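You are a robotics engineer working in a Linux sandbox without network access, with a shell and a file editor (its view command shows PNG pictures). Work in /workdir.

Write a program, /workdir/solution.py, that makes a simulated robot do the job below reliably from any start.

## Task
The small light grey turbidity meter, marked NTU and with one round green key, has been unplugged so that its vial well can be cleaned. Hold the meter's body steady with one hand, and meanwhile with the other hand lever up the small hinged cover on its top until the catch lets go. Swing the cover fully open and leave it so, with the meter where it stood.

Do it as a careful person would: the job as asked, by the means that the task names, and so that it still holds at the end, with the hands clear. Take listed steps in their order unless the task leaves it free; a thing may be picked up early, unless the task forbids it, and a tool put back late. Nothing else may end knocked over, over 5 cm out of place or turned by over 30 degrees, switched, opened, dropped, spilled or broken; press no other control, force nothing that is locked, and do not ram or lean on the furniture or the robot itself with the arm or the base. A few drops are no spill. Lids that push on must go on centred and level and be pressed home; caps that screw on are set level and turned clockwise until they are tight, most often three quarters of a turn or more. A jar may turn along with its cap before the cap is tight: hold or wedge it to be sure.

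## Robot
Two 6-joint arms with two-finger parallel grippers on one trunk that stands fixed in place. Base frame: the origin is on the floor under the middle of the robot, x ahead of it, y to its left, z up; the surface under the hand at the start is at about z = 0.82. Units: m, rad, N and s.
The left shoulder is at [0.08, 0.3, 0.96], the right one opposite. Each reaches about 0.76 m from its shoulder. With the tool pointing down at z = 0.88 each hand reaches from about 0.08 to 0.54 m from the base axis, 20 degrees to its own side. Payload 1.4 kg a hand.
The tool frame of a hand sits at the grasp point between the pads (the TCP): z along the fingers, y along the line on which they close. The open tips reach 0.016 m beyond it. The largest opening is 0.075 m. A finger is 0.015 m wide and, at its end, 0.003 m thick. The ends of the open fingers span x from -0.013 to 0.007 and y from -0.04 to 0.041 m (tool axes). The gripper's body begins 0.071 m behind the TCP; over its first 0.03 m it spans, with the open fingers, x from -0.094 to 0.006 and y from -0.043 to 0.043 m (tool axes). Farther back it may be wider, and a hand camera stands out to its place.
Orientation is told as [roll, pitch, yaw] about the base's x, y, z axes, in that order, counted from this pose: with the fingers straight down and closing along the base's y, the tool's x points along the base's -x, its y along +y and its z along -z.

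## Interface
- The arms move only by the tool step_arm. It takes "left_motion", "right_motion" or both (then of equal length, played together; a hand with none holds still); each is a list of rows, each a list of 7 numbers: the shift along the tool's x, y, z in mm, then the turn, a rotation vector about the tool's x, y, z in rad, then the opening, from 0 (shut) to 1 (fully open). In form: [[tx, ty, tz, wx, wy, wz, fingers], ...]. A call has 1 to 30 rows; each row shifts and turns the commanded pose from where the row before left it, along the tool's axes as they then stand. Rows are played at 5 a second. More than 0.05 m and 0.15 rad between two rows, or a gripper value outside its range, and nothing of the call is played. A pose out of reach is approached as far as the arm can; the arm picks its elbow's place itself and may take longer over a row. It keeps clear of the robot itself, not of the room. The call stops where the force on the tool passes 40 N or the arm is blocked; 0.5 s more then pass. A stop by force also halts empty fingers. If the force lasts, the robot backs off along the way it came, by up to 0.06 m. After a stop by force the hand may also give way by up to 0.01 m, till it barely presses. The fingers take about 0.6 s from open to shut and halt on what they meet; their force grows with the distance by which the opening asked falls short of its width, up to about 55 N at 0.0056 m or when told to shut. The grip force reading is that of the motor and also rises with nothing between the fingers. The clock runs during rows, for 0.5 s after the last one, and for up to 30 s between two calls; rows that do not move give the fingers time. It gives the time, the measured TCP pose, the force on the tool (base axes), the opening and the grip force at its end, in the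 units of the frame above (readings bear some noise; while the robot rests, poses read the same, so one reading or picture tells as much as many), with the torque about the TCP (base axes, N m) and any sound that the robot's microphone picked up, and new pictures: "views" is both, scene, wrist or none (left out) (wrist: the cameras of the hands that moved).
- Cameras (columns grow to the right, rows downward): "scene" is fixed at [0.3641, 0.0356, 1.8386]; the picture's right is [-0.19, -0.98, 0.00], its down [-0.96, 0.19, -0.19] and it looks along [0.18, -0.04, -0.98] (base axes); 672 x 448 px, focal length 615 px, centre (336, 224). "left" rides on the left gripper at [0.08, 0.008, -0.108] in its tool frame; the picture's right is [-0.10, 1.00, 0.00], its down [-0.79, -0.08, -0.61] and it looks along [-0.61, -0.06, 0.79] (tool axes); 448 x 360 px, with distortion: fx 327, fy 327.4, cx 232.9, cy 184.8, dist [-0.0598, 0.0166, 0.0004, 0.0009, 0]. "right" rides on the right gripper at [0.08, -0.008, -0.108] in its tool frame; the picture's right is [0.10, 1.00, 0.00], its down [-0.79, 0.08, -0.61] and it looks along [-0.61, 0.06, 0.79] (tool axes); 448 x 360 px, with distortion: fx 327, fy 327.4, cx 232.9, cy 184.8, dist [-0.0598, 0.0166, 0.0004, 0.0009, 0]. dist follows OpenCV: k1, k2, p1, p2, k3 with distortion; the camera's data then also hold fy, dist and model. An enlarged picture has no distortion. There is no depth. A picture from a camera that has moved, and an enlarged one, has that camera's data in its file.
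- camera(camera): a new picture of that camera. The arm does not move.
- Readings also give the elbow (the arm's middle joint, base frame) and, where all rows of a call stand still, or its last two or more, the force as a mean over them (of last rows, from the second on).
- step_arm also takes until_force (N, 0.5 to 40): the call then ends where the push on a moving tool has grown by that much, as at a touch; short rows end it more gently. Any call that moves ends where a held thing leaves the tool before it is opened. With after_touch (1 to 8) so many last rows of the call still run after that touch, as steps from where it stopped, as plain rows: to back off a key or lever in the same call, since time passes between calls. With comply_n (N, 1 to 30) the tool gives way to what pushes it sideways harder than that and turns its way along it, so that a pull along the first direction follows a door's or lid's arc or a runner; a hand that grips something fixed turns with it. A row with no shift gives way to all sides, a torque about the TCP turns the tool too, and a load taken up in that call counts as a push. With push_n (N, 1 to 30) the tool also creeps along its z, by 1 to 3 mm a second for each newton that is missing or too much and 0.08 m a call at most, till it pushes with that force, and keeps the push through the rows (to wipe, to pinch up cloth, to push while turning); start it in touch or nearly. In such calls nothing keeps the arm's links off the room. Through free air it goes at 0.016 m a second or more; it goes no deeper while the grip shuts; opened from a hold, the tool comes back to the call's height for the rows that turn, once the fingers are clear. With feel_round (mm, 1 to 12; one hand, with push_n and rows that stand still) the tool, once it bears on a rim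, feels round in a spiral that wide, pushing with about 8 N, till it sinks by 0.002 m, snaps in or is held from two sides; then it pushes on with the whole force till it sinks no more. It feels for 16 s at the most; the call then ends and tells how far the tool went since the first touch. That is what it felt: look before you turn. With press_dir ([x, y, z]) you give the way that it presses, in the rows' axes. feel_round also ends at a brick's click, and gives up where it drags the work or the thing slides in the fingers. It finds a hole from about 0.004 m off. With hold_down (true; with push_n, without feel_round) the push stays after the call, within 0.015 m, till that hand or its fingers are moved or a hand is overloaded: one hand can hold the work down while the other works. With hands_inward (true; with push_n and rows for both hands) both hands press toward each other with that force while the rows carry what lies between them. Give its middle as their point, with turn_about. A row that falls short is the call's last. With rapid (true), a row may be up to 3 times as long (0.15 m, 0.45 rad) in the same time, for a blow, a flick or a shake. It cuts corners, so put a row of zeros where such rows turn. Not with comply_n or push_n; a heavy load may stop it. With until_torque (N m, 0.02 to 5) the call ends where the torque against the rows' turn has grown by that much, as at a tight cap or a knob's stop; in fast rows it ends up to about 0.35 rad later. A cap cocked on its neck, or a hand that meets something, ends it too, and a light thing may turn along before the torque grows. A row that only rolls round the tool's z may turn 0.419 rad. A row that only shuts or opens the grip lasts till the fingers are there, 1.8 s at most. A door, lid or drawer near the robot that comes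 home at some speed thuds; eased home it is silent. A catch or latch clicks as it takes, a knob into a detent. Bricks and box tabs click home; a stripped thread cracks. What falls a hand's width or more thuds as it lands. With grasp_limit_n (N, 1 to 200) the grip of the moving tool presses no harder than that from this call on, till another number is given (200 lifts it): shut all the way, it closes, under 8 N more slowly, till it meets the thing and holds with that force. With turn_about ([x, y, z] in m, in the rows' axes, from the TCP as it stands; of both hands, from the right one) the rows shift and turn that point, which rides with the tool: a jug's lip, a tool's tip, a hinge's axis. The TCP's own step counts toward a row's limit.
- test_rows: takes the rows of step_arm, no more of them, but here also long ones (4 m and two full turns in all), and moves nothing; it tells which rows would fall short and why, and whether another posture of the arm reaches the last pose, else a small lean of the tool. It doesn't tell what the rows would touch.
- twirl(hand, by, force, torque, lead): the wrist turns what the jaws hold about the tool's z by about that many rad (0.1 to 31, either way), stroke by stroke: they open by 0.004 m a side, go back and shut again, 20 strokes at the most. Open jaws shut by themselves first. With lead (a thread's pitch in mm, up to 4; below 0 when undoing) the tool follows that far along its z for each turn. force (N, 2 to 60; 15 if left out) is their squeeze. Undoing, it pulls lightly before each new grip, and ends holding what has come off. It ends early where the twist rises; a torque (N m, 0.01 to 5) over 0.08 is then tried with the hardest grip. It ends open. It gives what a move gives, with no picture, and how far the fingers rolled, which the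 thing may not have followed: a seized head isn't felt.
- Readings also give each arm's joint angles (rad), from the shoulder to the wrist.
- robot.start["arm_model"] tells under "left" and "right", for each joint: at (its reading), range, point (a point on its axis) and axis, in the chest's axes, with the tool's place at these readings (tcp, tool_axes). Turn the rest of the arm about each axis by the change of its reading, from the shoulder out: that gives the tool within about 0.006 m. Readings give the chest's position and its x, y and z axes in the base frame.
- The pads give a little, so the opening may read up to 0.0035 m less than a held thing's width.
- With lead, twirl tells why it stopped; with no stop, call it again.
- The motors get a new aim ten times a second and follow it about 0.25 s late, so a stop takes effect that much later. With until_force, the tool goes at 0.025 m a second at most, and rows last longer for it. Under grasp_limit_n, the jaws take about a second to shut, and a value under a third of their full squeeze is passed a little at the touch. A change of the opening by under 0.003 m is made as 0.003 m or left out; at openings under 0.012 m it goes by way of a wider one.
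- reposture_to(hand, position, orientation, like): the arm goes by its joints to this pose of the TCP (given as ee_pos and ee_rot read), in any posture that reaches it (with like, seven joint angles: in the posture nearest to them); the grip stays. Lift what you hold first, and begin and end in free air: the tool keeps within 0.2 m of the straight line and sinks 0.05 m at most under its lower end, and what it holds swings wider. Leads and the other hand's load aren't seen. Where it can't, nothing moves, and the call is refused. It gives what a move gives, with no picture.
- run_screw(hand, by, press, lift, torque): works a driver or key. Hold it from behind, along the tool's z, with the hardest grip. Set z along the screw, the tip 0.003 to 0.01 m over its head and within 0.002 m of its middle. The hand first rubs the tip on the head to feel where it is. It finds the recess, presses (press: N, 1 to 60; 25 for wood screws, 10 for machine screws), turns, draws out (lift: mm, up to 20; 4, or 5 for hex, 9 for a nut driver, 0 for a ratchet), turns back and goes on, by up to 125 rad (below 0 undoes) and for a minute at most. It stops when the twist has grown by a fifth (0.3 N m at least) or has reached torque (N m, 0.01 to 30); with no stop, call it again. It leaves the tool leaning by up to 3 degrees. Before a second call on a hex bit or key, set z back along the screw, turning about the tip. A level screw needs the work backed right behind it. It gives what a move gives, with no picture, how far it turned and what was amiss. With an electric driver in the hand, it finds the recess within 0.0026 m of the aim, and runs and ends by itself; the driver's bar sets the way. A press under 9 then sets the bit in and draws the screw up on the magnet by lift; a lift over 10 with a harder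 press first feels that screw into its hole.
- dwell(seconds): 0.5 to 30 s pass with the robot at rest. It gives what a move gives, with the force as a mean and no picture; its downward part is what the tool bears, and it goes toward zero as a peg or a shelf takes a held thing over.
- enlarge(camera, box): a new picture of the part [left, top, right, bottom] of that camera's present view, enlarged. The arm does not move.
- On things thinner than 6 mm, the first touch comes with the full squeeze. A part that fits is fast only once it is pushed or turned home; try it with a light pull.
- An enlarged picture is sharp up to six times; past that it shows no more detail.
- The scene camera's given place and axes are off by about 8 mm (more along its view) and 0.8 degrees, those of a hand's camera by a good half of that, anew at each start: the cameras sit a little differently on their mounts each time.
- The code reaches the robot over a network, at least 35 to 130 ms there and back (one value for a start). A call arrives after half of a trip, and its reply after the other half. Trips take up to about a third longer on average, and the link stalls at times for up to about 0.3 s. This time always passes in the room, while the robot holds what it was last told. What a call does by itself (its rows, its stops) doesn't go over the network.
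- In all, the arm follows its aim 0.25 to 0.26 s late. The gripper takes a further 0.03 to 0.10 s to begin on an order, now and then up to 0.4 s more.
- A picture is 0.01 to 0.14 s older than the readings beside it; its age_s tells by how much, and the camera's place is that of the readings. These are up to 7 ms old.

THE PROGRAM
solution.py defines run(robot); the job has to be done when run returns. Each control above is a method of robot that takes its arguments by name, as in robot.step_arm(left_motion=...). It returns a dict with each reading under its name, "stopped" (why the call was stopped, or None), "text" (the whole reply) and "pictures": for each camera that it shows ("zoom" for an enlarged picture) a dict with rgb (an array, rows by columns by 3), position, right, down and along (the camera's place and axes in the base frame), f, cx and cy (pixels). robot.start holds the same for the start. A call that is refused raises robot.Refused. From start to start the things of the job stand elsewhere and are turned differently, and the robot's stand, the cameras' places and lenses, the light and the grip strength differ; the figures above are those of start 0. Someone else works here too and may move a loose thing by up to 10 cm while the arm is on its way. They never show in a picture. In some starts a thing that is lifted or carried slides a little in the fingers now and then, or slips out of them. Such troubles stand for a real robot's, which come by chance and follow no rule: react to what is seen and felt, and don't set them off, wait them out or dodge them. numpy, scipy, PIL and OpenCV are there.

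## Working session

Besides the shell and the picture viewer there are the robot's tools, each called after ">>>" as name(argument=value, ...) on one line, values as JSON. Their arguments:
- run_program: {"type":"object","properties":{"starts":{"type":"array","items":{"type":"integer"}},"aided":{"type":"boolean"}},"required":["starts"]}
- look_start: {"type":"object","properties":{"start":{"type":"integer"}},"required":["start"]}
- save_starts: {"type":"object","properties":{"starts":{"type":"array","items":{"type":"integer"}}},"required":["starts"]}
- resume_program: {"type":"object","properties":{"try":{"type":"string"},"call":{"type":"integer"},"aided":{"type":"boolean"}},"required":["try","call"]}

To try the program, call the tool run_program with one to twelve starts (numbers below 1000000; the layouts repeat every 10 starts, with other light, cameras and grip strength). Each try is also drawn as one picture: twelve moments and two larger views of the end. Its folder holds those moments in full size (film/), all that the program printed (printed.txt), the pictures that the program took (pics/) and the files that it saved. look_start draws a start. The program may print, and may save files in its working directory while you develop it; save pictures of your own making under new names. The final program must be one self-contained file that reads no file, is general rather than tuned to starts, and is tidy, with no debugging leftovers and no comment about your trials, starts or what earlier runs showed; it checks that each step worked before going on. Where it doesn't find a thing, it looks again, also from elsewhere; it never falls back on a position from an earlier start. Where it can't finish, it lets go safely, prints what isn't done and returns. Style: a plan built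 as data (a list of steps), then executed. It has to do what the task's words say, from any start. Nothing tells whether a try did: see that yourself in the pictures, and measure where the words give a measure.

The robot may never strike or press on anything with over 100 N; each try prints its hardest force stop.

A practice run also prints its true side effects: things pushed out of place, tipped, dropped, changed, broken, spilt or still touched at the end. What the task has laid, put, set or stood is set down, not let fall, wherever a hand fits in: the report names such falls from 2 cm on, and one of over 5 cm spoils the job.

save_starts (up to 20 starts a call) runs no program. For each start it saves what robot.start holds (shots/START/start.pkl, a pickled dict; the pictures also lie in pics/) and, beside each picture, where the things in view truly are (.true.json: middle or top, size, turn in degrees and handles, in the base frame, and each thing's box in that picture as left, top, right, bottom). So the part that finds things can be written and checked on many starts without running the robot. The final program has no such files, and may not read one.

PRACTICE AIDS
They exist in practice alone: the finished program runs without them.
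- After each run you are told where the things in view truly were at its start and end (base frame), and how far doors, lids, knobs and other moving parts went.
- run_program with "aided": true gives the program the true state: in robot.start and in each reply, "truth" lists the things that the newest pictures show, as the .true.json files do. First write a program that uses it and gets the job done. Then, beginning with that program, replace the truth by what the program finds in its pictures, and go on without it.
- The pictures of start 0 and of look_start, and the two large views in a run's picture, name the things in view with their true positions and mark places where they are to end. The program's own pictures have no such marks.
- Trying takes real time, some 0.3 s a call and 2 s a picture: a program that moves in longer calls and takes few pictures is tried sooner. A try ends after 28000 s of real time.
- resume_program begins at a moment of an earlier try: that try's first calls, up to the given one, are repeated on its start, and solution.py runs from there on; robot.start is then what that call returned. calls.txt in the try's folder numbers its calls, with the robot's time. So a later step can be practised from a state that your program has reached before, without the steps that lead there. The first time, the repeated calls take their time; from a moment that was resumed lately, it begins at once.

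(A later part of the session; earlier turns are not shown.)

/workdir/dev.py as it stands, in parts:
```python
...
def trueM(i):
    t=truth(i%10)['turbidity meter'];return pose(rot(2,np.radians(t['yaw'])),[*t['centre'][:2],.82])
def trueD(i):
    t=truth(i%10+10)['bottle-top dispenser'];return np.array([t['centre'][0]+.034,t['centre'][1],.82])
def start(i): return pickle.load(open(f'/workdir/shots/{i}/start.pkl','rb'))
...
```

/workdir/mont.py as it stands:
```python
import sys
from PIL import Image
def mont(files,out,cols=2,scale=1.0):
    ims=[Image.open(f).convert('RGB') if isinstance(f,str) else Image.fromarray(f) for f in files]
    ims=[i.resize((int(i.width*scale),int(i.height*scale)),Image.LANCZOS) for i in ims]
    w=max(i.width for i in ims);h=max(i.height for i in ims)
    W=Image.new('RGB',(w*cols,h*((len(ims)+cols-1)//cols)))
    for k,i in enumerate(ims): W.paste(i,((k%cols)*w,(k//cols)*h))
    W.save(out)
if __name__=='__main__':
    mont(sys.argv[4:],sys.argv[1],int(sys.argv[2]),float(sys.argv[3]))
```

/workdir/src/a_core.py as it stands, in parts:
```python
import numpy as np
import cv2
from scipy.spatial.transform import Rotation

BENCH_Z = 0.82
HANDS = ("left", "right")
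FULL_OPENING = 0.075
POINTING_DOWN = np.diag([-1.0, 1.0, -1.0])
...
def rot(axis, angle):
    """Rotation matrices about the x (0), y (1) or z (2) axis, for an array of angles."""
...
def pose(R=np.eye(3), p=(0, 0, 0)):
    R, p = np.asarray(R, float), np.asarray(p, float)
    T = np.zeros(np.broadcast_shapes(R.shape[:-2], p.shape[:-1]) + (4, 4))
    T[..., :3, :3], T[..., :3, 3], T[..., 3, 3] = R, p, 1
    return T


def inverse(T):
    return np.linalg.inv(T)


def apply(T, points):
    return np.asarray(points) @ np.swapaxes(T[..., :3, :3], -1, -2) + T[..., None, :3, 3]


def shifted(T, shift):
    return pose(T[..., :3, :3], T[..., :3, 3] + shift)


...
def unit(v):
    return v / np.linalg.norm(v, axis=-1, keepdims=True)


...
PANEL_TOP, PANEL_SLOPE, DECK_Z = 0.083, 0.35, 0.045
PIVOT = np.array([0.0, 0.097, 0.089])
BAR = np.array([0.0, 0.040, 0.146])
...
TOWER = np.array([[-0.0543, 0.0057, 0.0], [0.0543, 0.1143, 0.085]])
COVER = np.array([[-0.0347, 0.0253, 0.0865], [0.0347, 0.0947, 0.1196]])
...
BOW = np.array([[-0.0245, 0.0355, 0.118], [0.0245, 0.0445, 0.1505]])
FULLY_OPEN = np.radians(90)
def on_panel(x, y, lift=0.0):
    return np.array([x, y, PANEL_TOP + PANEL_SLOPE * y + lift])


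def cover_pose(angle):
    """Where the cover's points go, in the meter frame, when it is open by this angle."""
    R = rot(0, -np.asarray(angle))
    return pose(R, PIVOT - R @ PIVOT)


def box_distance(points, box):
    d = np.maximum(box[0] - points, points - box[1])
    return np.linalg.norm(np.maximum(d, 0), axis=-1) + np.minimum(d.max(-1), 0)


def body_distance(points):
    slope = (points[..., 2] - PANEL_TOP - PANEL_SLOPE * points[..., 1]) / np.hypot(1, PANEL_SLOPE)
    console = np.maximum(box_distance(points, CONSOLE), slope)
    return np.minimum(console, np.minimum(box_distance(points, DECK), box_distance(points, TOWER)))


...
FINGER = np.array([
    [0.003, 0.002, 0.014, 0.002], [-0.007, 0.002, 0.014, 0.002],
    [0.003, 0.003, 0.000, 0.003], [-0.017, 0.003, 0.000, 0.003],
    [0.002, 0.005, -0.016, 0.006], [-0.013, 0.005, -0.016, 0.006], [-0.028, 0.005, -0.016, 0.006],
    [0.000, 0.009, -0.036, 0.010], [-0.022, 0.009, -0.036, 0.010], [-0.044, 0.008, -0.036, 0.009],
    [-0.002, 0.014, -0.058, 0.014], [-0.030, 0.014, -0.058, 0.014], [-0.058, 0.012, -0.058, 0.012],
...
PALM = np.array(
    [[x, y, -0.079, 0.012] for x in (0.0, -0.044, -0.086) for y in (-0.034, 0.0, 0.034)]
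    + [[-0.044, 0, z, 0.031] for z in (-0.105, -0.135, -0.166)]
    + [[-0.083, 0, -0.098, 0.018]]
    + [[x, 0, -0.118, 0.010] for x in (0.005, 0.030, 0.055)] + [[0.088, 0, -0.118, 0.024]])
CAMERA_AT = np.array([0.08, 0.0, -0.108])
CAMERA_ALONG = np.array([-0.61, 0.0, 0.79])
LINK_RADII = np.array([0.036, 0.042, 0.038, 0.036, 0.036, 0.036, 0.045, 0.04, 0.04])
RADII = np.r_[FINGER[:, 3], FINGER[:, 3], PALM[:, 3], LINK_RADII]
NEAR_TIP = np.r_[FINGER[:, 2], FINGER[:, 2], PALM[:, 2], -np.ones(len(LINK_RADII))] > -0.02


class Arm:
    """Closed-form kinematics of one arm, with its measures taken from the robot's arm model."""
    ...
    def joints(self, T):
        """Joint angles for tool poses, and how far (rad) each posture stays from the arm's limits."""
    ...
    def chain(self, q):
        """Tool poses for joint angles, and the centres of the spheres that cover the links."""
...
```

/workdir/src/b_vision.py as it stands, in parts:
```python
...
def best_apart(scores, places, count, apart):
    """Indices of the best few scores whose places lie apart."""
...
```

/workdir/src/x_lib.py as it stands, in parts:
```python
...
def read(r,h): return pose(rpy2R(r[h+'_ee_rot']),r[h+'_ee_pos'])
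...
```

View /tmp/m.png

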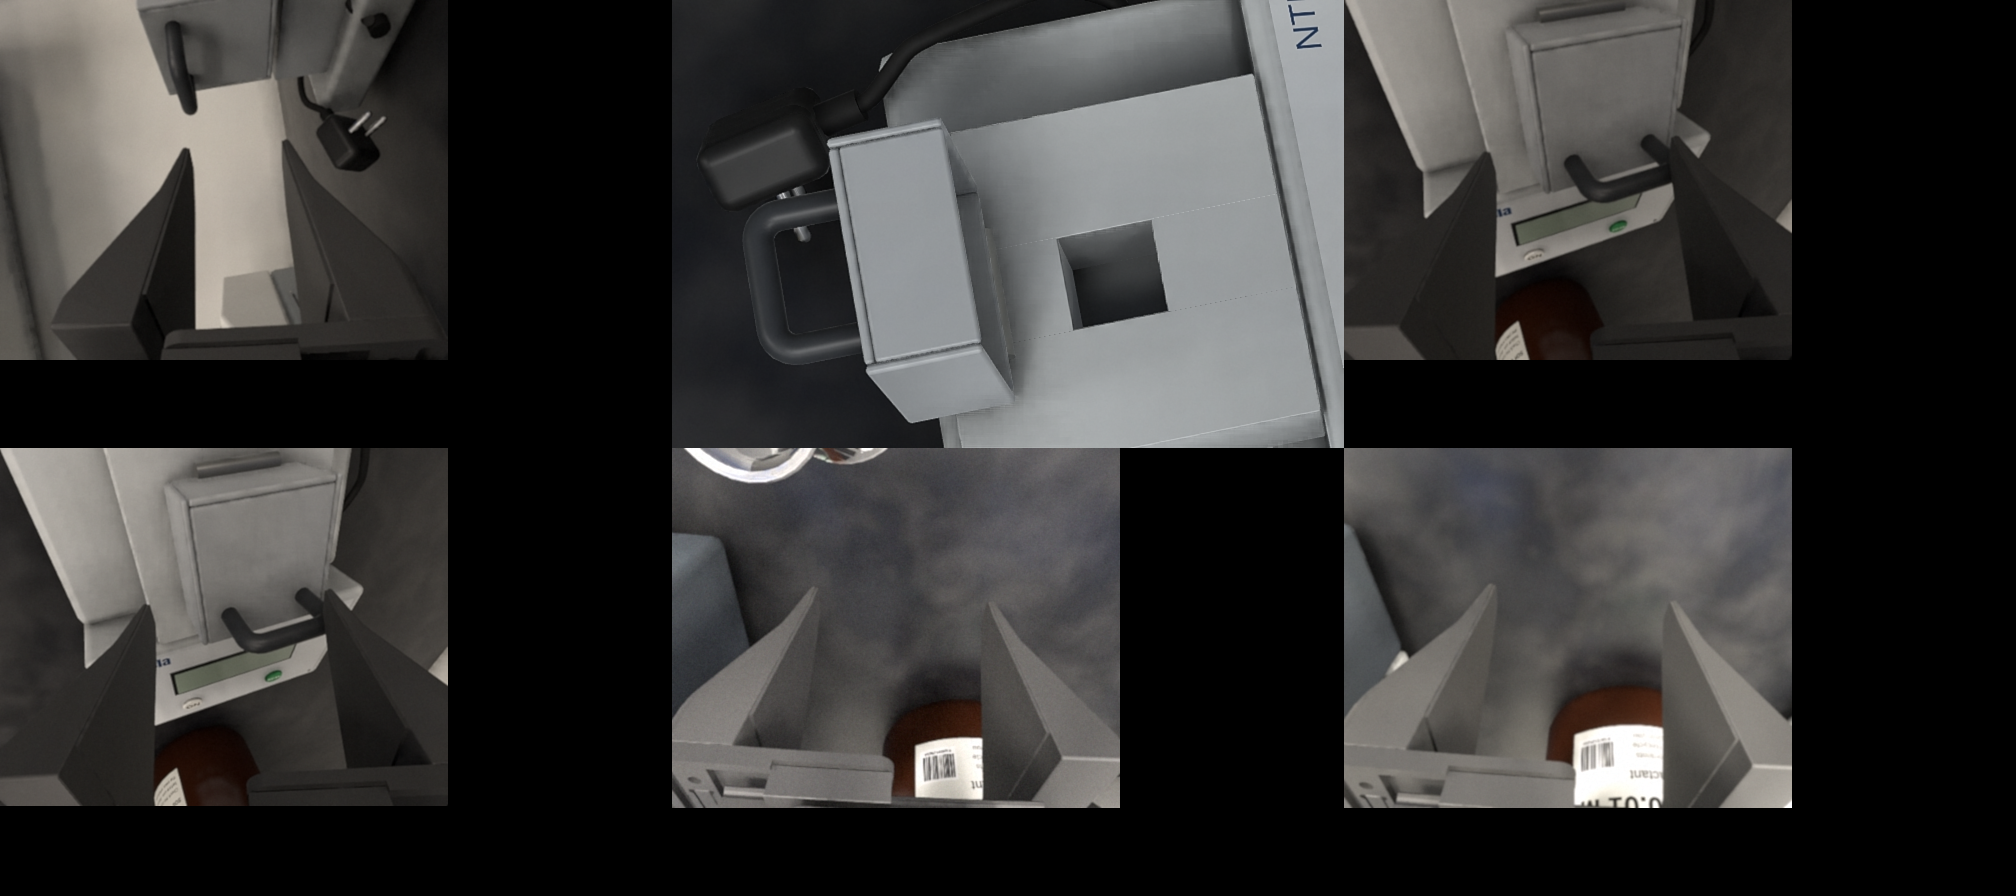

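```bash
cd /workdir && cat > src/c_plan.py <<'E'


# ---------------------------------------------------------------- what the arms keep clear of

DISPENSER_PARTS = [  # capsules: from, to, radius
    ((0, 0, 0), (0, 0, 0.125), 0.07), ((0, 0, 0.14), (0, 0, 0.34), 0.036),
    ((0, 0, SPOUT_TOP), (SPOUT_LENGTH, 0, SPOUT_TOP), 0.007),
    ((SPOUT_LENGTH, 0, SPOUT_TOP), (SPOUT_LENGTH, 0, SPOUT_TIP), 0.006)]
FOOTPRINT = np.array([[-0.1, -0.125, -1], [0.1, 0.125, 1]])
COVER_SWEEP = np.array([[-0.035, 0.02, 0.085], [0.035, 0.165, 0.175]])
TRUNK = np.array([[-1, -0.4, 0], [0.14, 0.4, 1.0]])
DISPENSER_MARGIN, METER_MARGIN, ARM_MARGIN, JOINT_MARGIN = 0.03, 0.035, 0.03, 0.12


def capsule_distance(points, a, b, radius):
    a, span = np.array(a), np.subtract(b, a)
    share = np.clip((points - a) @ span / (span @ span), 0, 1)
    return np.linalg.norm(points - a - share[..., None] * span, axis=-1) - radius


def cover_distances(local, angle):
    """Distances from points in the meter frame to the cover and to its bow handle."""
    points = apply(inverse(cover_pose(angle)), local)
    return box_distance(points, COVER), box_distance(points, BOW)


def arm_distance(spheres, others):
    """Least distance from each posture of one arm to any of some postures of the other."""
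    others = others.reshape(-1, len(RADII), 3)
    between = cdist(spheres.reshape(-1, 3), others.reshape(-1, 3)) - np.tile(RADII, len(others))
    return (between.min(-1).reshape(spheres.shape[:-1]) - RADII).min(-1)


class Room:
    """The bench as last seen. A gap is the distance left beyond the safety margin, so it should be positive."""

    def __init__(self, right_y, left_y):
        self.meter, self.angle, self.dispenser = None, 0.0, None
        # Tall instruments may stand outside the lane between the hands' first places.
        self.sides = [np.array([[0.36, left_y + 0.06, 0], [2, 2, 1.06]]),
                      np.array([[0.36, -2, 0], [2, right_y - 0.05, 1.06]])]

    def dispenser_gap(self, spheres):
        if self.dispenser is None:
            return np.ones(spheres.shape[:-2])
        local = apply(inverse(self.dispenser), spheres)
        distance = np.min([capsule_distance(local, *part) for part in DISPENSER_PARTS], 0)
        return (distance - RADII).min(-1) - DISPENSER_MARGIN

    def bench_gap(self, spheres):
        """Gap to everything but the meter: the dispenser, low glassware, the sides and the trunk."""
        distance = np.min([box_distance(spheres, box) for box in self.sides], 0)
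        distance[..., :-2] = np.minimum(distance, box_distance(spheres, TRUNK))[..., :-2]
        away = 1.0 if self.meter is None else box_distance(apply(inverse(self.meter), spheres), FOOTPRINT)
        floor = BENCH_Z + np.interp(away, [-0.005, 0, 0.1, 0.15], [0, 0.065, 0.065, 0.125])
        distance = np.minimum(distance, spheres[..., 2] - floor)
        return np.minimum((distance - RADII).min(-1), self.dispenser_gap(spheres))

    def meter_gap(self, spheres):
        if self.meter is None:
            return np.ones(spheres.shape[:-2])
        local = apply(inverse(self.meter), spheres)
        distance = np.min([body_distance(local), *cover_distances(local, self.angle)], 0)
        return (distance - RADII).min(-1) - METER_MARGIN


JOINT_WEIGHTS = np.array([1.0, 1.0, 0.8, 0.6, 0.5, 0.25])


def find_route(arm, room, start, goal, opening, other):
    """Tool poses along a free way between two postures (a lazily checked roadmap), or None."""
    def gap(q):
        spheres = arm.spheres(q, opening)
        limits = np.minimum(q - arm.range[:, 0], arm.range[:, 1] - q).min(-1)
        limits = np.minimum(limits, arm.joints(arm.chain(q)[0])[1]) - JOINT_MARGIN
        return np.stack([room.bench_gap(spheres), room.meter_gap(spheres), 0.1 * limits,
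                         arm_distance(spheres, other) - ARM_MARGIN], -1)

    ends = np.array([start, goal])
    end_gaps = gap(ends) - 0.003

    def free(q):
        allowed = end_gaps[:, None] + 0.03 * cdist(ends * JOINT_WEIGHTS, q * JOINT_WEIGHTS)[..., None]
        return (gap(q) >= np.minimum(allowed.min(0), 0)).all(-1)

    def between(i, j):
        return np.linspace(nodes[i], nodes[j], int(np.linalg.norm((nodes[i] - nodes[j]) * JOINT_WEIGHTS) / 0.03) + 2)

    rng = np.random.default_rng(0)
    for count in (0, 300, 1000):
        samples = start + rng.random((count, 1)) * (goal - start)
        samples += rng.normal(size=(count, 6)) * rng.uniform(0.05, 0.35, (count, 1)) / JOINT_WEIGHTS
        nodes = np.r_[ends, samples[free(samples)]] if count else ends
        lengths = cdist(nodes * JOINT_WEIGHTS, nodes * JOINT_WEIGHTS) ** 1.3 + 0.1
        for _ in range(400):
            before = dijkstra(lengths, indices=1, return_predecessors=True)[1]
            if before[0] < 0:
                break
            edges = [(0, before[0])]
            while edges[-1][1] != 1:
                edges.append((edges[-1][1], before[edges[-1][1]]))
            blocked = [(i, j) for i, j in edges if not free(between(i, j)).all()]
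            if not blocked:
                return arm.chain(np.concatenate([between(i, j)[1:] for i, j in edges]))[0]
            for i, j in blocked:
                lengths[i, j] = lengths[j, i] = 0
    return None


def way_up(arm, room, start, rise):
    """The finger opening and least sideways shift with which a hand can rise straight past the dispenser."""
    def gap(opening, shift):
        path = shifted(start, shift * start[:3, 1] + np.linspace(0, rise, 10)[:, None] * UP)
        return min(room.dispenser_gap(arm.spheres(arm.joints(path)[0], opening)).min(), 0)

    ways = [(FULL_OPENING, 0.0)] + [(0.0, shift) for shift in np.linspace(-0.04, 0.04, 17)]
    return max(ways, key=lambda way: gap(*way) - 0.1 * abs(way[1]))


# ---------------------------------------------------------------- ways to hold the body and to move the cover

UP = np.array([0.0, 0.0, 1.0])
FINGERTIP = np.array([0.0, 0.0, 0.016])
GRIP_POINT = np.array([-0.005, 0.0, 0.006])
BAR_OPENING = 0.032
PUSHABLE = np.radians(30)
HOLD_HOVER, HOLD_STANDOFF = 0.012, 0.10
HOLD_SPOTS = [(on_panel(s * x, y), cost) for s in (-1, 1) for x, y, cost in (
    (0.066, -0.045, 0.0), (0.074, -0.022, 0.15), (0.078, -0.062, 0.15), (0.080, -0.100, 0.5))]
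HOLD_SPOTS += [(np.array([s * 0.079, y, DECK_Z]), 0.9) for s in (-1, 1) for y in (0.045, 0.09)]
KEYS = np.array([on_panel(x, -0.0928) for x in (-0.04, 0.04)])
LANDMARKS = np.array([[s * x, y, z] for s in (-1, 1) for x, y, z in (
    (0.054, 0.006, 0.085), (0.054, 0.114, 0.085), (0.1, 0.0, 0.083), (0.1, 0.125, DECK_Z),
    on_panel(0.053, -0.03), on_panel(0.053, -0.068), on_panel(0.1, -0.125))])
BOW_POINTS = np.concatenate([np.linspace(a, b, 5) for a, b in BOW_LINES])
SHUT_FINGER_EDGES = np.array([[[x0, s * 0.003, 0.016], [x1, s * 0.018, -0.04]]
                              for s in (-1, 1) for x0, x1 in ((0.006, 0.009), (-0.005, -0.055))])

# A candidate path of one hand, as tool poses in the meter frame, with the arm's spheres along it.
Option = namedtuple("Option", "kind hand path spheres cost")


def combinations(*values):
    return [v.ravel() for v in np.meshgrid(*values, indexing="ij")]


def shortfall(value, wanted):
    return np.maximum(1 - value / wanted, 0)


def downward_orientations(room):
    """Tool orientations, in the meter frame, with the fingers down or leaning away from the robot."""
    heading, lean, roll = map(np.radians, combinations(range(-90, 91, 15), range(10, 61, 10), range(-100, 101, 20)))
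    return room.meter[:3, :3].T @ rot(2, heading) @ rot(1, -lean) @ POINTING_DOWN @ rot(2, roll), lean


def landmarks_in_view(T):
    rays = unit(apply(inverse(T), LANDMARKS) - CAMERA_AT)
    return ((rays @ CAMERA_ALONG > 0.85) & (rays[..., 0] > -0.7)).sum(-1)


def best_options(kind, arm, room, paths, cost, opening, meter_gap, count):
    """The cheapest few unlike paths that the arm can follow freely; each begins at a standoff."""
    q, spare = arm.joints(room.meter @ paths)
    spare = spare.min(-1)
    keep = (spare > JOINT_MARGIN) & np.isfinite(cost)
    paths, cost = paths[keep], (cost + 1.5 * shortfall(spare, 0.4) ** 2)[keep]
    spheres = arm.spheres(q[keep], opening)
    gap = np.minimum(room.bench_gap(spheres).min(-1), meter_gap(apply(inverse(room.meter), spheres)))
    gap = np.minimum(gap, room.meter_gap(spheres[:, 0]) + 0.01)
    cost = cost + shortfall(gap, 0.008) + shortfall(landmarks_in_view(paths[:, 0]), 5)
    places = np.concatenate([0.1 * paths[..., :3, :3], paths[..., :3, 3:]], -1)[:, [1, -2]].reshape(len(paths), 24)
    return [Option(kind, arm.name, paths[i], spheres[i], cost[i])
            for i in best_apart(np.where(gap > 0, -cost, -np.inf), places, count, 0.04)]


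def hold_options(arm, room):
    """Shut fingertips over a bare spot of the body. Path: standoff, halfway, hover."""
    R, lean = downward_orientations(room)
    turn, spot = combinations(range(len(R)), range(len(HOLD_SPOTS)))
    places, costs = map(np.array, zip(*HOLD_SPOTS))
    heights = np.linspace(HOLD_STANDOFF, HOLD_HOVER, 3)[:, None] * UP
    paths = pose(R[turn, None], (places[spot] - R[turn] @ FINGERTIP)[:, None] + heights)
    margin = np.where(NEAR_TIP, 0.008, 0.02) + RADII

    def meter_gap(local):
        keys = np.linalg.norm(local[..., None, :] - KEYS, axis=-1).min(-1) - 0.03 - RADII
        sweep = box_distance(local, COVER_SWEEP) - 0.02 - RADII
        body = body_distance(local) - margin
        return np.min([keys, sweep, np.where(NEAR_TIP & (body > 0), 1, body)], 0).min((-1, -2))

    return best_options("hold", arm, room, paths, costs[spot] + 0.6 * lean[turn] ** 2, 0.0, meter_gap, 200)


def grip_options(arm, room, end):
    """The bar pinched and carried along its arc up to an angle. Path: standoff, the arc, standoff."""
    tilts = np.radians(np.arange(-40, 41, 10))
    flip, slant, first, last = combinations([0, np.pi], np.radians(np.arange(-60, 61, 10)), tilts, tilts)
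    angles = np.linspace(room.angle, end, 10)
    tilt = np.linspace(first, last, len(angles), axis=1)
    R = rot(0, -tilt) @ (rot(1, slant) @ rot(2, flip) @ POINTING_DOWN)[:, None]
    on_cover = pose(R, BAR - R @ GRIP_POINT)
    bow = apply(inverse(on_cover), BOW_POINTS)
    on_pad = (bow[..., 2] < 0.02) & (bow[..., 0] < 0.01) & (bow[..., 0] - 0.92 * bow[..., 2] > -0.025)
    prying = np.where(on_pad, np.abs(bow[..., 1]), 0).max((-1, -2))
    arc = cover_pose(angles) @ on_cover
    paths = np.concatenate([shifted(arc[:, :1], -0.06 * arc[:, :1, :3, 2]), arc,
                            shifted(arc[:, -1:], -0.055 * arc[:, -1:, :3, 2])], 1)
    cost = (first ** 2 + last ** 2 + 0.5 * (first - last) ** 2 + 0.3 * slant ** 2 + 80 * prying
            + np.where(prying > 0.007, np.inf, 0) + np.interp(end, [PUSHABLE, 0.9, FULLY_OPEN], [3, 1.6, 0]))

    def meter_gap(local):
        cover, handle = cover_distances(local, np.r_[angles[0], angles, angles[-1]])
        distance = np.min([body_distance(local) - 0.008, cover, np.where(NEAR_TIP, 1, handle)], 0)
        return (distance - RADII - np.where(NEAR_TIP, 0.004, 0.008)).min((-1, -2))

    return best_options("grip", arm, room, paths, cost, BAR_OPENING, meter_gap, 15)


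def push_options(arm, room):
    """Shut fingers driven against the raised cover's underside. Path: standoff, ready, the push, back, standoff."""
    R, lean = downward_orientations(room)
    angles = np.linspace(room.angle, FULLY_OPEN, 6)
    corners = apply(cover_pose(angles), [[0, COVER[0, 1], z] for z in COVER[:, 2]])
    edges = np.einsum("kij,ecj->keci", R, SHUT_FINGER_EDGES)[:, None]
    tips, along = edges[..., 0, :], edges[..., 1, :] - edges[..., 0, :]
    z = np.maximum(corners[:, 0, 2] - 0.022, TOWER[1, 2] + 0.018) - tips[..., 2].min(-1)
    lift = (z[..., None] + tips[..., 2] - PIVOT[2]) * np.cos(angles)[:, None]
    plate = PIVOT[1] + (COVER[1, 2] - 0.003 - PIVOT[2] - lift) / np.sin(angles)[:, None]
    y = (plate - tips[..., 1]).min(-1)
    for corner in np.moveaxis(corners, 1, 0):
        share = (corner[:, 2:] - z[..., None] - tips[..., 2]) / (along[..., 2] + 1e-9)
        touch = corner[:, 1:2] - tips[..., 1] - share * along[..., 1]
        y = np.minimum(y, np.where((share >= 0) & (share <= 1), touch, 1).min(-1))
    places = np.stack([0 * y, y, z], -1)
    depth = np.maximum(y + tips[..., 1].max(-1) - corners[:, 0, 1], 0)
    back = np.stack([0 * y, -depth - 0.018, 0 * y], -1)
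    ready, done = places[:, 0] + back[:, 0], places[:, -1] + back[:, -1]
    away = np.array([0, -0.02, 0.05])
    paths = pose(R[:, None], np.stack([ready + away, ready, *np.moveaxis(places, 1, 0), done, done + away], 1))
    cost = 0.4 * lean ** 2 + R[:, 0, 2] ** 2 + 4 * np.minimum(R[:, 1, 2], 0) ** 2
    touching = np.r_[0, 0, np.ones(len(angles)), 0, 0].astype(bool)[:, None] & ON_FINGER

    def meter_gap(local):
        cover = np.min(cover_distances(local, np.r_[angles[0], angles[0], angles, angles[-1], angles[-1]]), 0)
        return (np.minimum(body_distance(local), np.where(touching, 1, cover)) - RADII - 0.008).min((-1, -2))

    return best_options("push", arm, room, paths, cost, 0.0, meter_gap, 30)


def choose_stroke_and_hold(arms, room, tried):
    """The best way for one hand to open the cover further, with a hold for the other hand that leaves it room."""
    ends = [end for end in np.radians([90, 55, 42]) if end > room.angle + 0.3]
    strokes = [option for arm in arms for end in ends for option in grip_options(arm, room, end)]
    if room.angle > PUSHABLE:
        strokes += [option for arm in arms for option in push_options(arm, room)]
    holds = {arm.name: hold_options(arm, room) for arm in arms}

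    def cost(option):
        likeness = [np.exp(-np.abs(old.path[1] - option.path[1]).sum()) for old in tried
                    if (old.kind, old.hand) == (option.kind, option.hand)]
        return option.cost + 0.8 * sum(likeness)

    best, least = None, np.inf
    for stroke in sorted(strokes, key=cost):
        for options in (holds[name] for name in holds if name != stroke.hand):
            options = [hold for hold in options if cost(stroke) + hold.cost < least]
            if options:
                gaps = arm_distance(np.array([hold.spheres[-1] for hold in options]), stroke.spheres) - ARM_MARGIN
                totals = cost(stroke) + np.array([cost(hold) for hold in options]) + 1.5 * shortfall(gaps, 0.03)
                totals[gaps < 0] = np.inf
                if totals.min() < least:
                    best, least = (stroke, options[totals.argmin()]), totals.min()
    return best
E
python3 - <<'E'
import re
s=open('/workdir/src/a_core.py').read()
s=s.replace('''import numpy as np
import cv2
from scipy.spatial.transform import Rotation
''','''from collections import namedtuple

import cv2
import numpy as np
from scipy.sparse.csgraph import dijkstra
from scipy.spatial.distance import cdist
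from scipy.spatial.transform import Rotation
''')
s=s.replace('''NEAR_TIP = np.r_[FINGER[:, 2], FINGER[:, 2], PALM[:, 2], -np.ones(len(LINK_RADII))] > -0.02
''','''SETBACK = -np.r_[FINGER[:, 2], FINGER[:, 2], PALM[:, 2], -np.ones(len(LINK_RADII))]
NEAR_TIP, ON_FINGER = SETBACK < 0.02, SETBACK < 0.04
''').replace('SETBACK','BEHIND_TCP')
open('/workdir/src/a_core.py','w').write(s)
E
cat > tplan.py <<'E'
from dev import *
def mkroom(i,M=None,angle=0):
    s=start(i);room=Room(s['right_ee_pos'][1],s['left_ee_pos'][1]);room.meter=trueM(i) if M is None else M;room.angle=angle
    d={2:[.72,-.26,.82]}.get(i)
    room.dispenser=pose(rot(2,np.pi),d if d else trueD(i))
    return s,[Arm(h,s) for h in HANDS],room
def desc(o,room,arms):
    arm=[a for a in arms if a.name==o.hand][0];q,sp=arm.joints(room.meter@o.path)
    T=room.meter@o.path[1];T2=room.meter@o.path[-2]
    x=f'{o.kind} {o.hand} cost {o.cost:.2f} spare {sp.min():.2f} z0 {T[:3,2].round(2)} z1 {T2[:3,2].round(2)} q {q[1].round(2)} lm {landmarks_in_view(o.path[0])}'
    if o.kind=='grip':
        b=apply(o.path[-2],[GRIP_POINT])[0]-PIVOT;x+=f' end {np.degrees(np.arctan2(b[2],-b[1]))-45:.0f}'
    if o.kind=='hold': x+=f' spot {apply(o.path[-1],[FINGERTIP])[0][:2]}'
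    return x
if __name__=='__main__':
  for i in range(10):
    for ang in (0,48):
        s,arms,room=mkroom(i,None,np.radians(ang));t=time.time()
        r=choose_stroke_and_hold(arms,room,[])
        print(i,ang,f'{time.time()-t:.1f}s', 'NONE' if r is None else f'armgap {arm_distance(r[1].spheres[-1],r[0].spheres):.3f}')
        if r:
            for o in r: print('    ',desc(o,room,arms))
E
python3 tplan.py
```

```text
0 0 2.2s armgap 0.064
     grip left cost 1.86 spare 0.33 z0 [ 0.59 -0.37 -0.72] z1 [ 0.52 -0.76 -0.38] q [0.42 0.86 0.82 0.7  1.47 0.41] lm 6 end 90
     hold right cost 0.29 spare 0.52 z0 [ 0.32  0.56 -0.77] z1 [ 0.32  0.56 -0.77] q [0.31 0.65 1.2  0.74 1.12 0.44] lm 11 spot [-0.066 -0.045]
0 48 2.3s armgap 0.099
     grip left cost 1.60 spare 0.39 z0 [ 0.55 -0.58 -0.6 ] z1 [ 0.52 -0.76 -0.38] q [0.22 0.74 1.03 0.53 1.11 0.5 ] lm 4 end 90
     hold right cost 0.16 spare 0.42 z0 [ 0.5  -0.   -0.87] z1 [ 0.5  -0.   -0.87] q [0.5  0.63 1.14 0.9  1.81 1.14] lm 8 spot [-0.066 -0.045]
1 0 2.0s NONE
1 48 3.4s armgap 0.072
     push right cost 0.57 spare 0.42 z0 [ 0.54  0.54 -0.64] z1 [ 0.54  0.54 -0.64] q [0.39 0.6  1.47 0.24 1.27 1.13] lm 6
     hold left cost 0.31 spare 0.50 z0 [ 0.17 -0.62 -0.77] z1 [ 0.17 -0.62 -0.77] q [0.27 0.64 1.24 0.86 0.98 0.48] lm 11 spot [-0.066 -0.045]
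2 0 2.7s NONE
2 48 3.9s armgap 0.060
     push right cost 0.32 spare 0.52 z0 [ 0.56  0.32 -0.77] z1 [ 0.56  0.32 -0.77] q [0.55 0.47 1.48 0.49 1.59 0.72] lm 5
     hold left cost 0.16 spare 0.42 z0 [ 0.13 -0.48 -0.87] z1 [ 0.13 -0.48 -0.87] q [0.35 0.49 1.39 0.94 1.15 0.5 ] lm 10 spot [-0.066 -0.045]
3 0 2.9s armgap 0.063
     grip left cost 1.22 spare 0.40 z0 [ 0.52  0.06 -0.85] z1 [ 0.78 -0.55 -0.3 ] q [0.51 0.46 1.35 0.87 1.88 0.88] lm 7 end 90
     hold right cost 0.29 spare 0.80 z0 [ 0.32  0.56 -0.77] z1 [ 0.32  0.56 -0.77] q [0.44 0.44 1.54 0.56 1.19 0.55] lm 10 spot [-0.066 -0.045]
3 48 2.8s armgap 0.065
     push left cost 0.77 spare 0.29 z0 [ 0.48 -0.13 -0.87] z1 [ 0.48 -0.13 -0.87] q [ 0.55  0.58  1.21  0.84  1.71 -0.1 ] lm 5
     hold right cost 0.29 spare 0.57 z0 [ 0.45  0.45 -0.77] z1 [ 0.45  0.45 -0.77] q [0.45 0.29 1.83 0.35 1.36 1.48] lm 9 spot [-0.066 -0.045]
4 0 2.6s armgap 0.061
     grip right cost 2.07 spare 0.57 z0 [ 0.62  0.32 -0.72] z1 [ 0.77  0.55 -0.32] q [0.73 0.75 1.06 0.58 1.75 1.37] lm 7 end 90
     hold left cost 0.16 spare 0.47 z0 [ 0.35 -0.35 -0.87] z1 [ 0.35 -0.35 -0.87] q [-0.01  0.48  1.39  0.89  1.21  0.32] lm 8 spot [ 0.066 -0.045]
4 48 2.3s armgap 0.064
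     grip right cost 0.64 spare 0.46 z0 [ 0.8   0.05 -0.6 ] z1 [ 0.93  0.25 -0.26] q [ 0.97  0.63  1.35  0.48  2.25 -1.6 ] lm 11 end 90
     hold left cost 0.16 spare 0.47 z0 [ 0.35 -0.35 -0.87] z1 [ 0.35 -0.35 -0.87] q [-0.01  0.48  1.39  0.89  1.21  0.32] lm 8 spot [ 0.066 -0.045]
5 0 2.9s armgap 0.065
     grip right cost 3.16 spare 0.52 z0 [ 0.63  0.11 -0.77] z1 [ 0.58  0.39 -0.71] q [0.71 0.71 1.01 0.79 1.9  0.42] lm 6 end 42
     hold left cost 0.32 spare 0.35 z0 [ 0.32 -0.56 -0.77] z1 [ 0.32 -0.56 -0.77] q [0.12 0.75 1.06 0.87 1.03 0.6 ] lm 5 spot [-0.066 -0.045]
5 48 2.7s armgap 0.055
     push left cost 0.28 spare 0.31 z0 [ 0.17 -0.62 -0.77] z1 [ 0.17 -0.62 -0.77] q [ 0.4   0.56  1.28  0.82  1.04 -1.12] lm 5
     hold right cost 0.80 spare 0.72 z0 [ 0.74  0.2  -0.64] z1 [ 0.74  0.2  -0.64] q [ 1.06  0.51  1.58  0.35  2.15 -1.16] lm 10 spot [ 0.074 -0.022]
6 0 1.9s NONE
6 48 2.9s armgap 0.060
     push left cost 0.37 spare 0.37 z0 [ 0.45 -0.45 -0.77] z1 [ 0.45 -0.45 -0.77] q [0.24 0.55 1.45 0.51 1.23 1.31] lm 6
     hold right cost 0.36 spare 0.45 z0 [ 0.17  0.62 -0.77] z1 [ 0.17  0.62 -0.77] q [0.44 0.71 1.14 0.8  1.06 0.66] lm 11 spot [ 0.066 -0.045]
7 0 2.4s armgap 0.060
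     grip left cost 1.08 spare 0.30 z0 [ 0.21 -0.42 -0.88] z1 [ 0.75 -0.57 -0.32] q [0.3  0.72 1.02 1.04 1.23 1.59] lm 10 end 90
     hold right cost 1.06 spare 0.61 z0 [ 0.25  0.43 -0.87] z1 [ 0.25  0.43 -0.87] q [0.46 0.57 1.37 0.75 1.29 0.87] lm 9 spot [-0.079  0.09 ]
7 48 2.0s armgap 0.064
     grip left cost 0.43 spare 0.30 z0 [ 0.59 -0.17 -0.79] z1 [ 0.9  -0.26 -0.34] q [0.46 0.18 1.78 0.53 1.68 1.72] lm 7 end 90
     hold right cost 1.06 spare 0.42 z0 [ 0.13  0.48 -0.87] z1 [ 0.13  0.48 -0.87] q [0.44 0.7  1.15 0.94 1.18 0.6 ] lm 10 spot [-0.079  0.09 ]
8 0 1.8s NONE
8 48 1.7s armgap 0.065
     grip right cost 0.66 spare 0.35 z0 [ 0.8   0.03 -0.6 ] z1 [ 0.94  0.24 -0.26] q [ 0.83  0.83  1.02  0.55  2.18 -1.71] lm 11 end 90
     hold left cost 0.29 spare 0.60 z0 [ 0.56 -0.32 -0.77] z1 [ 0.56 -0.32 -0.77] q [0.03 0.59 1.28 0.64 1.26 0.3 ] lm 7 spot [ 0.066 -0.045]
9 0 1.4s NONE
9 48 1.8s armgap 0.059
     push right cost 1.15 spare 0.50 z0 [ 0.84  0.22 -0.5 ] z1 [ 0.84  0.22 -0.5 ] q [0.53 0.76 1.29 0.06 1.8  1.18] lm 4
     hold left cost 0.46 spare 0.42 z0 [ 0.54 -0.54 -0.64] z1 [ 0.54 -0.54 -0.64] q [ 0.19  0.74  1.11  0.51  1.13 -0.06] lm 5 spot [-0.066 -0.045]
```

```bash
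cd /workdir && cat > /tmp/t.py <<'E'
from tplan import *
import dev
def bo(kind, arm, room, paths, cost, opening, meter_gap, count):
    import inspect
    L=inspect.currentframe().f_back.f_locals
    q, spare = arm.joints(room.meter @ paths);spare=spare.min(-1)
    keep=spare>JOINT_MARGIN
    if not keep.any(): print('   ',arm.name,np.degrees(L['end']).round(),'no ik');return []
    sph=arm.spheres(q[keep],opening)
    g1=room.bench_gap(sph).min(-1);g2=meter_gap(apply(inverse(room.meter),sph));g3=room.meter_gap(sph[:,0])+.01
    pr=L['prying'][keep];ok=(g1>0)&(g2>0)&(g3>0)
    d=np.degrees(np.c_[L['flip'],L['slant'],L['first'],L['last']][keep])
    print('   ',arm.name,np.degrees(L['end']).round(),'ik',keep.sum(),'bench',(g1>0).sum(),'meter',(g2>0).sum(),'stand',(g3>0).sum(),'all',ok.sum(),end=' ')
    j=np.argmin(pr);print('| minpry',d[j],f'{pr[j]*1000:.1f} gaps {g1[j]*1000:.0f} {g2[j]*1000:.0f} {g3[j]*1000:.0f}',end=' ')
    if ok.any():
        j=np.argmin(np.where(ok,pr,9));print('| ok',d[j],f'{pr[j]*1000:.1f} sp {spare[keep][j]:.2f}',end='')
    print()
    return []
dev.best_options=bo
for i in (1,2,6,8,9,5):
    s,arms,room=mkroom(i);print(i)
    for a in arms:
        for e in (90,42,32): grip_options(a,room,np.radians(e))
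E
python3 /tmp/t.py
```

```text
1
    left 90.0 no ik
    left 42.0 no ik
    left 32.0 no ik
    right 90.0 no ik
    right 42.0 no ik
    right 32.0 no ik
2
    left 90.0 no ik
    left 42.0 no ik
    left 32.0 no ik
    right 90.0 no ik
    right 42.0 no ik
    right 32.0 ik 11 bench 11 meter 11 stand 11 all 11 | minpry [180.  50. -40. -40.] 2.6 gaps 18 0 7 | ok [180.  50. -40. -40.] 2.6 sp 0.24
6
    left 90.0 no ik
    left 42.0 no ik
    left 32.0 no ik
    right 90.0 no ik
    right 42.0 no ik
    right 32.0 no ik
8
    left 90.0 ik 120 bench 84 meter 120 stand 120 all 84 | minpry [180.  50.   0.   0.] 0.0 gaps -40 9 6 | ok [180.  30.  20. -30.] 0.4 sp 0.24
    left 42.0 ik 252 bench 252 meter 252 stand 252 all 252 | minpry [180.  40.   0.   0.] 0.0 gaps 55 9 9 | ok [180.  40.   0.   0.] 0.0 sp 0.52
    left 32.0 ik 252 bench 252 meter 252 stand 252 all 252 | minpry [180.  40.   0.   0.] 0.0 gaps 55 9 9 | ok [180.  40.   0.   0.] 0.0 sp 0.52
    right 90.0 no ik
    right 42.0 no ik
    right 32.0 no ik
9
    left 90.0 no ik
    left 42.0 no ik
    left 32.0 no ik
    right 90.0 no ik
    right 42.0 no ik
    right 32.0 ik 7 bench 0 meter 7 stand 7 all 0 | minpry [180.  60. -40. -40.] 4.8 gaps -32 0 6 
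5
    left 90.0 no ik
    left 42.0 ik 25 bench 25 meter 25 stand 25 all 25 | minpry [180.  60. -30. -30.] 2.0 gaps 22 2 5 | ok [180.  60. -30. -30.] 2.0 sp 0.34
    left 32.0 ik 56 bench 56 meter 56 stand 56 all 56 | minpry [180.  60. -10. -10.] 0.7 gaps 16 7 5 | ok [180.  60. -10. -10.] 0.7 sp 0.27
    right 90.0 ik 136 bench 0 meter 136 stand 136 all 0 | minpry [180.  40.   0.   0.] 0.0 gaps -61 9 9 
    right 42.0 ik 258 bench 80 meter 258 stand 258 all 80 | minpry [180.  40.   0.   0.] 0.0 gaps -34 9 9 | ok [180.  30.  10. -20.] 0.3 sp 0.27
    right 32.0 ik 254 bench 104 meter 254 stand 254 all 104 | minpry [180.  20.  40.  40.] 0.0 gaps -64 1 16 | ok [180.  30.  10. -10.] 0.1 sp 0.27
```

```bash
cd /workdir && cat > /tmp/t.py <<'E'
from tplan import *
for i in (1,2,6,9):
    s,arms,room=mkroom(i);print(i)
    for arm in arms:
      for end in (32,42):
        flip, slant, first, last = combinations([0, np.pi], np.radians(np.arange(-70, 71, 10)), np.radians(np.arange(-60,1,10)), np.radians(np.arange(-100,-30,5)))
        angles = np.linspace(0, np.radians(end), 6)
        tilt = np.linspace(first, last, len(angles), axis=1)
        R = rot(0, -tilt) @ (rot(1, slant) @ rot(2, flip) @ POINTING_DOWN)[:, None]
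        on_cover = pose(R, BAR - R @ GRIP_POINT)
        bow = apply(inverse(on_cover), BOW_POINTS)
        on_pad = (bow[..., 2] < 0.02) & (bow[..., 0] < 0.01) & (bow[..., 0] - 0.92 * bow[..., 2] > -0.025)
        pr = np.where(on_pad, np.abs(bow[..., 1]), 0).max((-1, -2))
        arc = cover_pose(angles) @ on_cover
        q,sp=arm.joints(room.meter@arc);sp=sp.min(1);k=sp>.15
        sph=arm.spheres(q[k],.02);local=apply(inverse(room.meter),sph)
        g1=room.bench_gap(sph).min(-1);c,h=cover_distances(local,angles);g2=(np.minimum(c,body_distance(local))-RADII).min((-1,-2))
        d=np.degrees(np.c_[flip,slant,first,last][k]);pr=pr[k];sp=sp[k];ok=g1>0
        out=''
        for f in (0,180):
          for sl in np.unique(d[:,1]):
            m=np.flatnonzero(ok&(abs(d[:,1]-sl)<1)&(abs(d[:,0]-f)<1))
            if len(m): j=m[np.argmax(d[m,3]*100+d[m,2])];out+=f' [{f} {sl:.0f} {d[j,2]:.0f} {d[j,3]:.0f} p{pr[j]*1000:.0f} c{g2[j]*1000:.0f}]'
        print('  ',arm.name,end,out)
E
python3 /tmp/t.py
```

```text
1
   left 32  [0 -70 0 -45 p8 c9] [0 -60 -10 -55 p6 c8] [0 -50 -20 -60 p3 c8] [0 -40 -20 -65 p3 c8] [0 -30 -30 -70 p2 c8] [0 -20 -30 -75 p0 c9] [0 -10 -40 -80 p0 c9] [0 0 -50 -90 p0 c8] [0 10 -60 -100 p25 c3] [180 -70 -60 -85 p25 c0] [180 -60 -50 -75 p24 c3] [180 -50 -50 -70 p23 c5] [180 -40 -50 -70 p19 c7] [180 -30 -50 -75 p16 c8] [180 -20 -60 -80 p7 c8] [180 -10 -60 -90 p2 c6]
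   left 42  [0 -70 0 -60 p14 c6] [0 -60 -10 -70 p15 c7] [0 -50 -20 -70 p7 c8] [0 -40 -20 -75 p3 c8] [0 -30 -30 -80 p2 c8] [0 -20 -30 -85 p0 c8] [0 -10 -40 -95 p0 c5] [0 0 -50 -100 p0 c3] [180 -70 -60 -95 p25 c-3] [180 -60 -50 -85 p25 c3] [180 -50 -50 -80 p25 c3] [180 -40 -50 -80 p25 c6] [180 -30 -50 -80 p25 c7] [180 -20 -60 -90 p25 c5] [180 -10 -60 -95 p25 c4]
   right 32  [0 0 -60 -80 p0 c10] [0 10 -40 -70 p2 c10] [0 20 -20 -65 p4 c10] [0 30 -20 -65 p7 c10] [0 40 -20 -60 p14 c8] [0 50 -30 -85 p25 c2] [180 -20 -60 -100 p25 c3] [180 -10 -50 -90 p2 c6] [180 0 -40 -85 p0 c10] [180 10 -40 -75 p0 c9] [180 20 -30 -70 p0 c9] [180 30 -30 -70 p2 c8]
   right 42  [0 0 -60 -90 p0 c8] [0 10 -40 -80 p2 c10] [0 20 -20 -80 p7 c8] [0 30 -20 -80 p25 c7] [0 40 -20 -75 p24 c6] [180 0 -40 -95 p0 c5] [180 10 -40 -90 p0 c7] [180 20 -30 -85 p0 c8] [180 30 -30 -80 p2 c8]
2
   left 32  [0 -70 0 -35 p4 c9] [0 -60 0 -40 p5 c8] [0 -50 0 -45 p3 c8] [0 -40 -10 -50 p2 c8] [0 -30 -20 -55 p1 c8] [0 -20 -20 -60 p0 c9] [0 -10 -30 -65 p0 c9] [0 0 -30 -75 p0 c10] [0 10 -40 -80 p2 c10] [0 20 -50 -90 p25 c5] [180 -70 -40 -70 p23 c-0] [180 -60 -30 -55 p20 c3] [180 -50 -20 -40 p8 c8] [180 -40 -20 -45 p5 c11] [180 -30 -30 -50 p6 c10] [180 -20 -40 -65 p4 c10] [180 -10 -60 -80 p2 c10]
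   left 42  [0 -70 0 -50 p9 c9] [0 -60 0 -55 p6 c8] [0 -50 0 -60 p3 c8] [0 -40 -10 -65 p3 c8] [0 -30 -20 -70 p2 c8] [0 -20 -20 -75 p0 c9] [0 -10 -30 -80 p0 c9] [0 0 -30 -85 p0 c10] [0 10 -40 -95 p25 c4] [180 -70 -40 -80 p25 c-0] [180 -60 -30 -65 p23 c3] [180 -50 -20 -55 p13 c6] [180 -40 -20 -60 p14 c8] [180 -30 -30 -65 p7 c10] [180 -20 -40 -70 p4 c10] [180 -10 -60 -85 p2 c8]
   right 32  [0 20 -60 -85 p16 c7] [0 30 -60 -80 p25 c7] [0 40 -50 -75 p24 c6] [0 50 -50 -75 p24 c5] [0 60 -50 -80 p25 c3] [0 70 -60 -85 p25 c0] [180 -20 -60 -100 p25 c3] [180 -10 -50 -85 p2 c8] [180 0 -40 -75 p0 c10] [180 10 -30 -65 p0 c9] [180 20 -20 -60 p0 c9] [180 30 -10 -55 p1 c8] [180 40 0 -45 p2 c8] [180 50 0 -40 p3 c8] [180 60 0 -35 p2 c9] [180 70 0 -35 p4 c9]
   right 42  [0 20 -60 -95 p25 c4] [0 30 -60 -90 p25 c5] [0 40 -50 -85 p25 c3] [0 50 -50 -85 p25 c2] [0 60 -50 -90 p25 c3] [0 70 -60 -95 p25 c-3] [180 -10 -50 -95 p25 c4] [180 0 -40 -85 p0 c10] [180 10 -30 -80 p0 c9] [180 20 -20 -75 p0 c9] [180 30 -10 -65 p1 c8] [180 40 0 -60 p2 c8] [180 50 0 -55 p3 c8] [180 60 0 -45 p5 c8] [180 70 0 -35 p4 c9]
6
   left 32  [0 -60 -20 -60 p6 c8] [0 -50 -20 -60 p3 c8] [0 -40 -20 -60 p2 c8] [0 -30 -20 -60 p1 c8] [0 -20 -20 -65 p0 c9] [0 -10 -30 -65 p0 c9] [0 0 -30 -70 p0 c10] [0 10 -40 -75 p2 c10] [0 20 -40 -80 p7 c8] [0 30 -50 -90 p25 c5] [180 -60 -20 -65 p23 c3] [180 -50 -20 -60 p18 c6] [180 -40 -20 -60 p14 c8] [180 -30 -20 -60 p6 c10] [180 -20 -20 -60 p3 c10] [180 -10 -20 -65 p1 c10] [180 0 -20 -65 p0 c10] [180 10 -30 -65 p0 c9] [180 20 -60 -80 p0 c9]
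   left 42  [0 -60 -20 -75 p20 c4] [0 -50 -20 -75 p7 c8] [0 -40 -20 -75 p3 c8] [0 -30 -20 -75 p2 c8] [0 -20 -20 -75 p0 c9] [0 -10 -30 -80 p0 c9] [0 0 -30 -85 p0 c10] [0 10 -40 -90 p2 c6] [0 20 -40 -95 p25 c4] [180 -60 -20 -80 p25 c3] [180 -50 -20 -75 p24 c5] [180 -40 -20 -75 p24 c6] [180 -30 -20 -75 p16 c8] [180 -20 -20 -75 p4 c9] [180 -10 -20 -75 p2 c10] [180 0 -20 -80 p0 c10] [180 10 -30 -80 p0 c9] [180 20 -60 -85 p0 c8]
   right 32  [0 30 -60 -90 p25 c5] [0 40 -60 -90 p25 c1] [0 50 -60 -90 p25 c1] [0 60 -60 -90 p25 c3] [180 10 -60 -95 p0 c5] [180 20 -50 -85 p0 c8] [180 30 -40 -80 p2 c8] [180 40 -30 -70 p3 c8] [180 50 -20 -65 p4 c8] [180 60 -10 -55 p6 c8] [180 70 0 -45 p8 c9]
   right 42  [0 30 -60 -100 p25 c-0] [0 40 -60 -100 p25 c-3] [0 50 -60 -100 p25 c-0] [0 60 -60 -100 p25 c-2] [180 20 -50 -100 p1 c2] [180 30 -40 -90 p2 c5] [180 40 -30 -85 p4 c7] [180 50 -20 -80 p12 c6] [180 60 -10 -70 p15 c7] [180 70 0 -65 p15 c5]
9
   left 32  [0 -30 -60 -95 p2 c4] [0 -20 -50 -90 p0 c6] [0 -10 -50 -90 p0 c7] [0 0 -50 -85 p0 c10] [0 10 -40 -85 p2 c8] [0 20 -40 -85 p16 c7] [0 30 -50 -90 p25 c5] [0 40 -50 -95 p25 c-1] [180 -10 -60 -100 p25 c3] [180 0 -50 -95 p0 c5] [180 10 -50 -90 p0 c7] [180 20 -40 -85 p0 c8] [180 30 -40 -85 p2 c7] [180 40 -40 -85 p4 c7]
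   left 42  [0 -10 -50 -100 p0 c3] [0 0 -50 -100 p0 c3] [0 10 -40 -100 p25 c3] [0 20 -40 -100 p25 c3] [180 10 -50 -100 p0 c3] [180 20 -40 -100 p1 c2] [180 30 -40 -100 p2 c3] [180 40 -40 -100 p25 c1]
   right 32  [180 40 -40 -85 p4 c7]
   right 42  [180 40 -40 -95 p25 c3]
```

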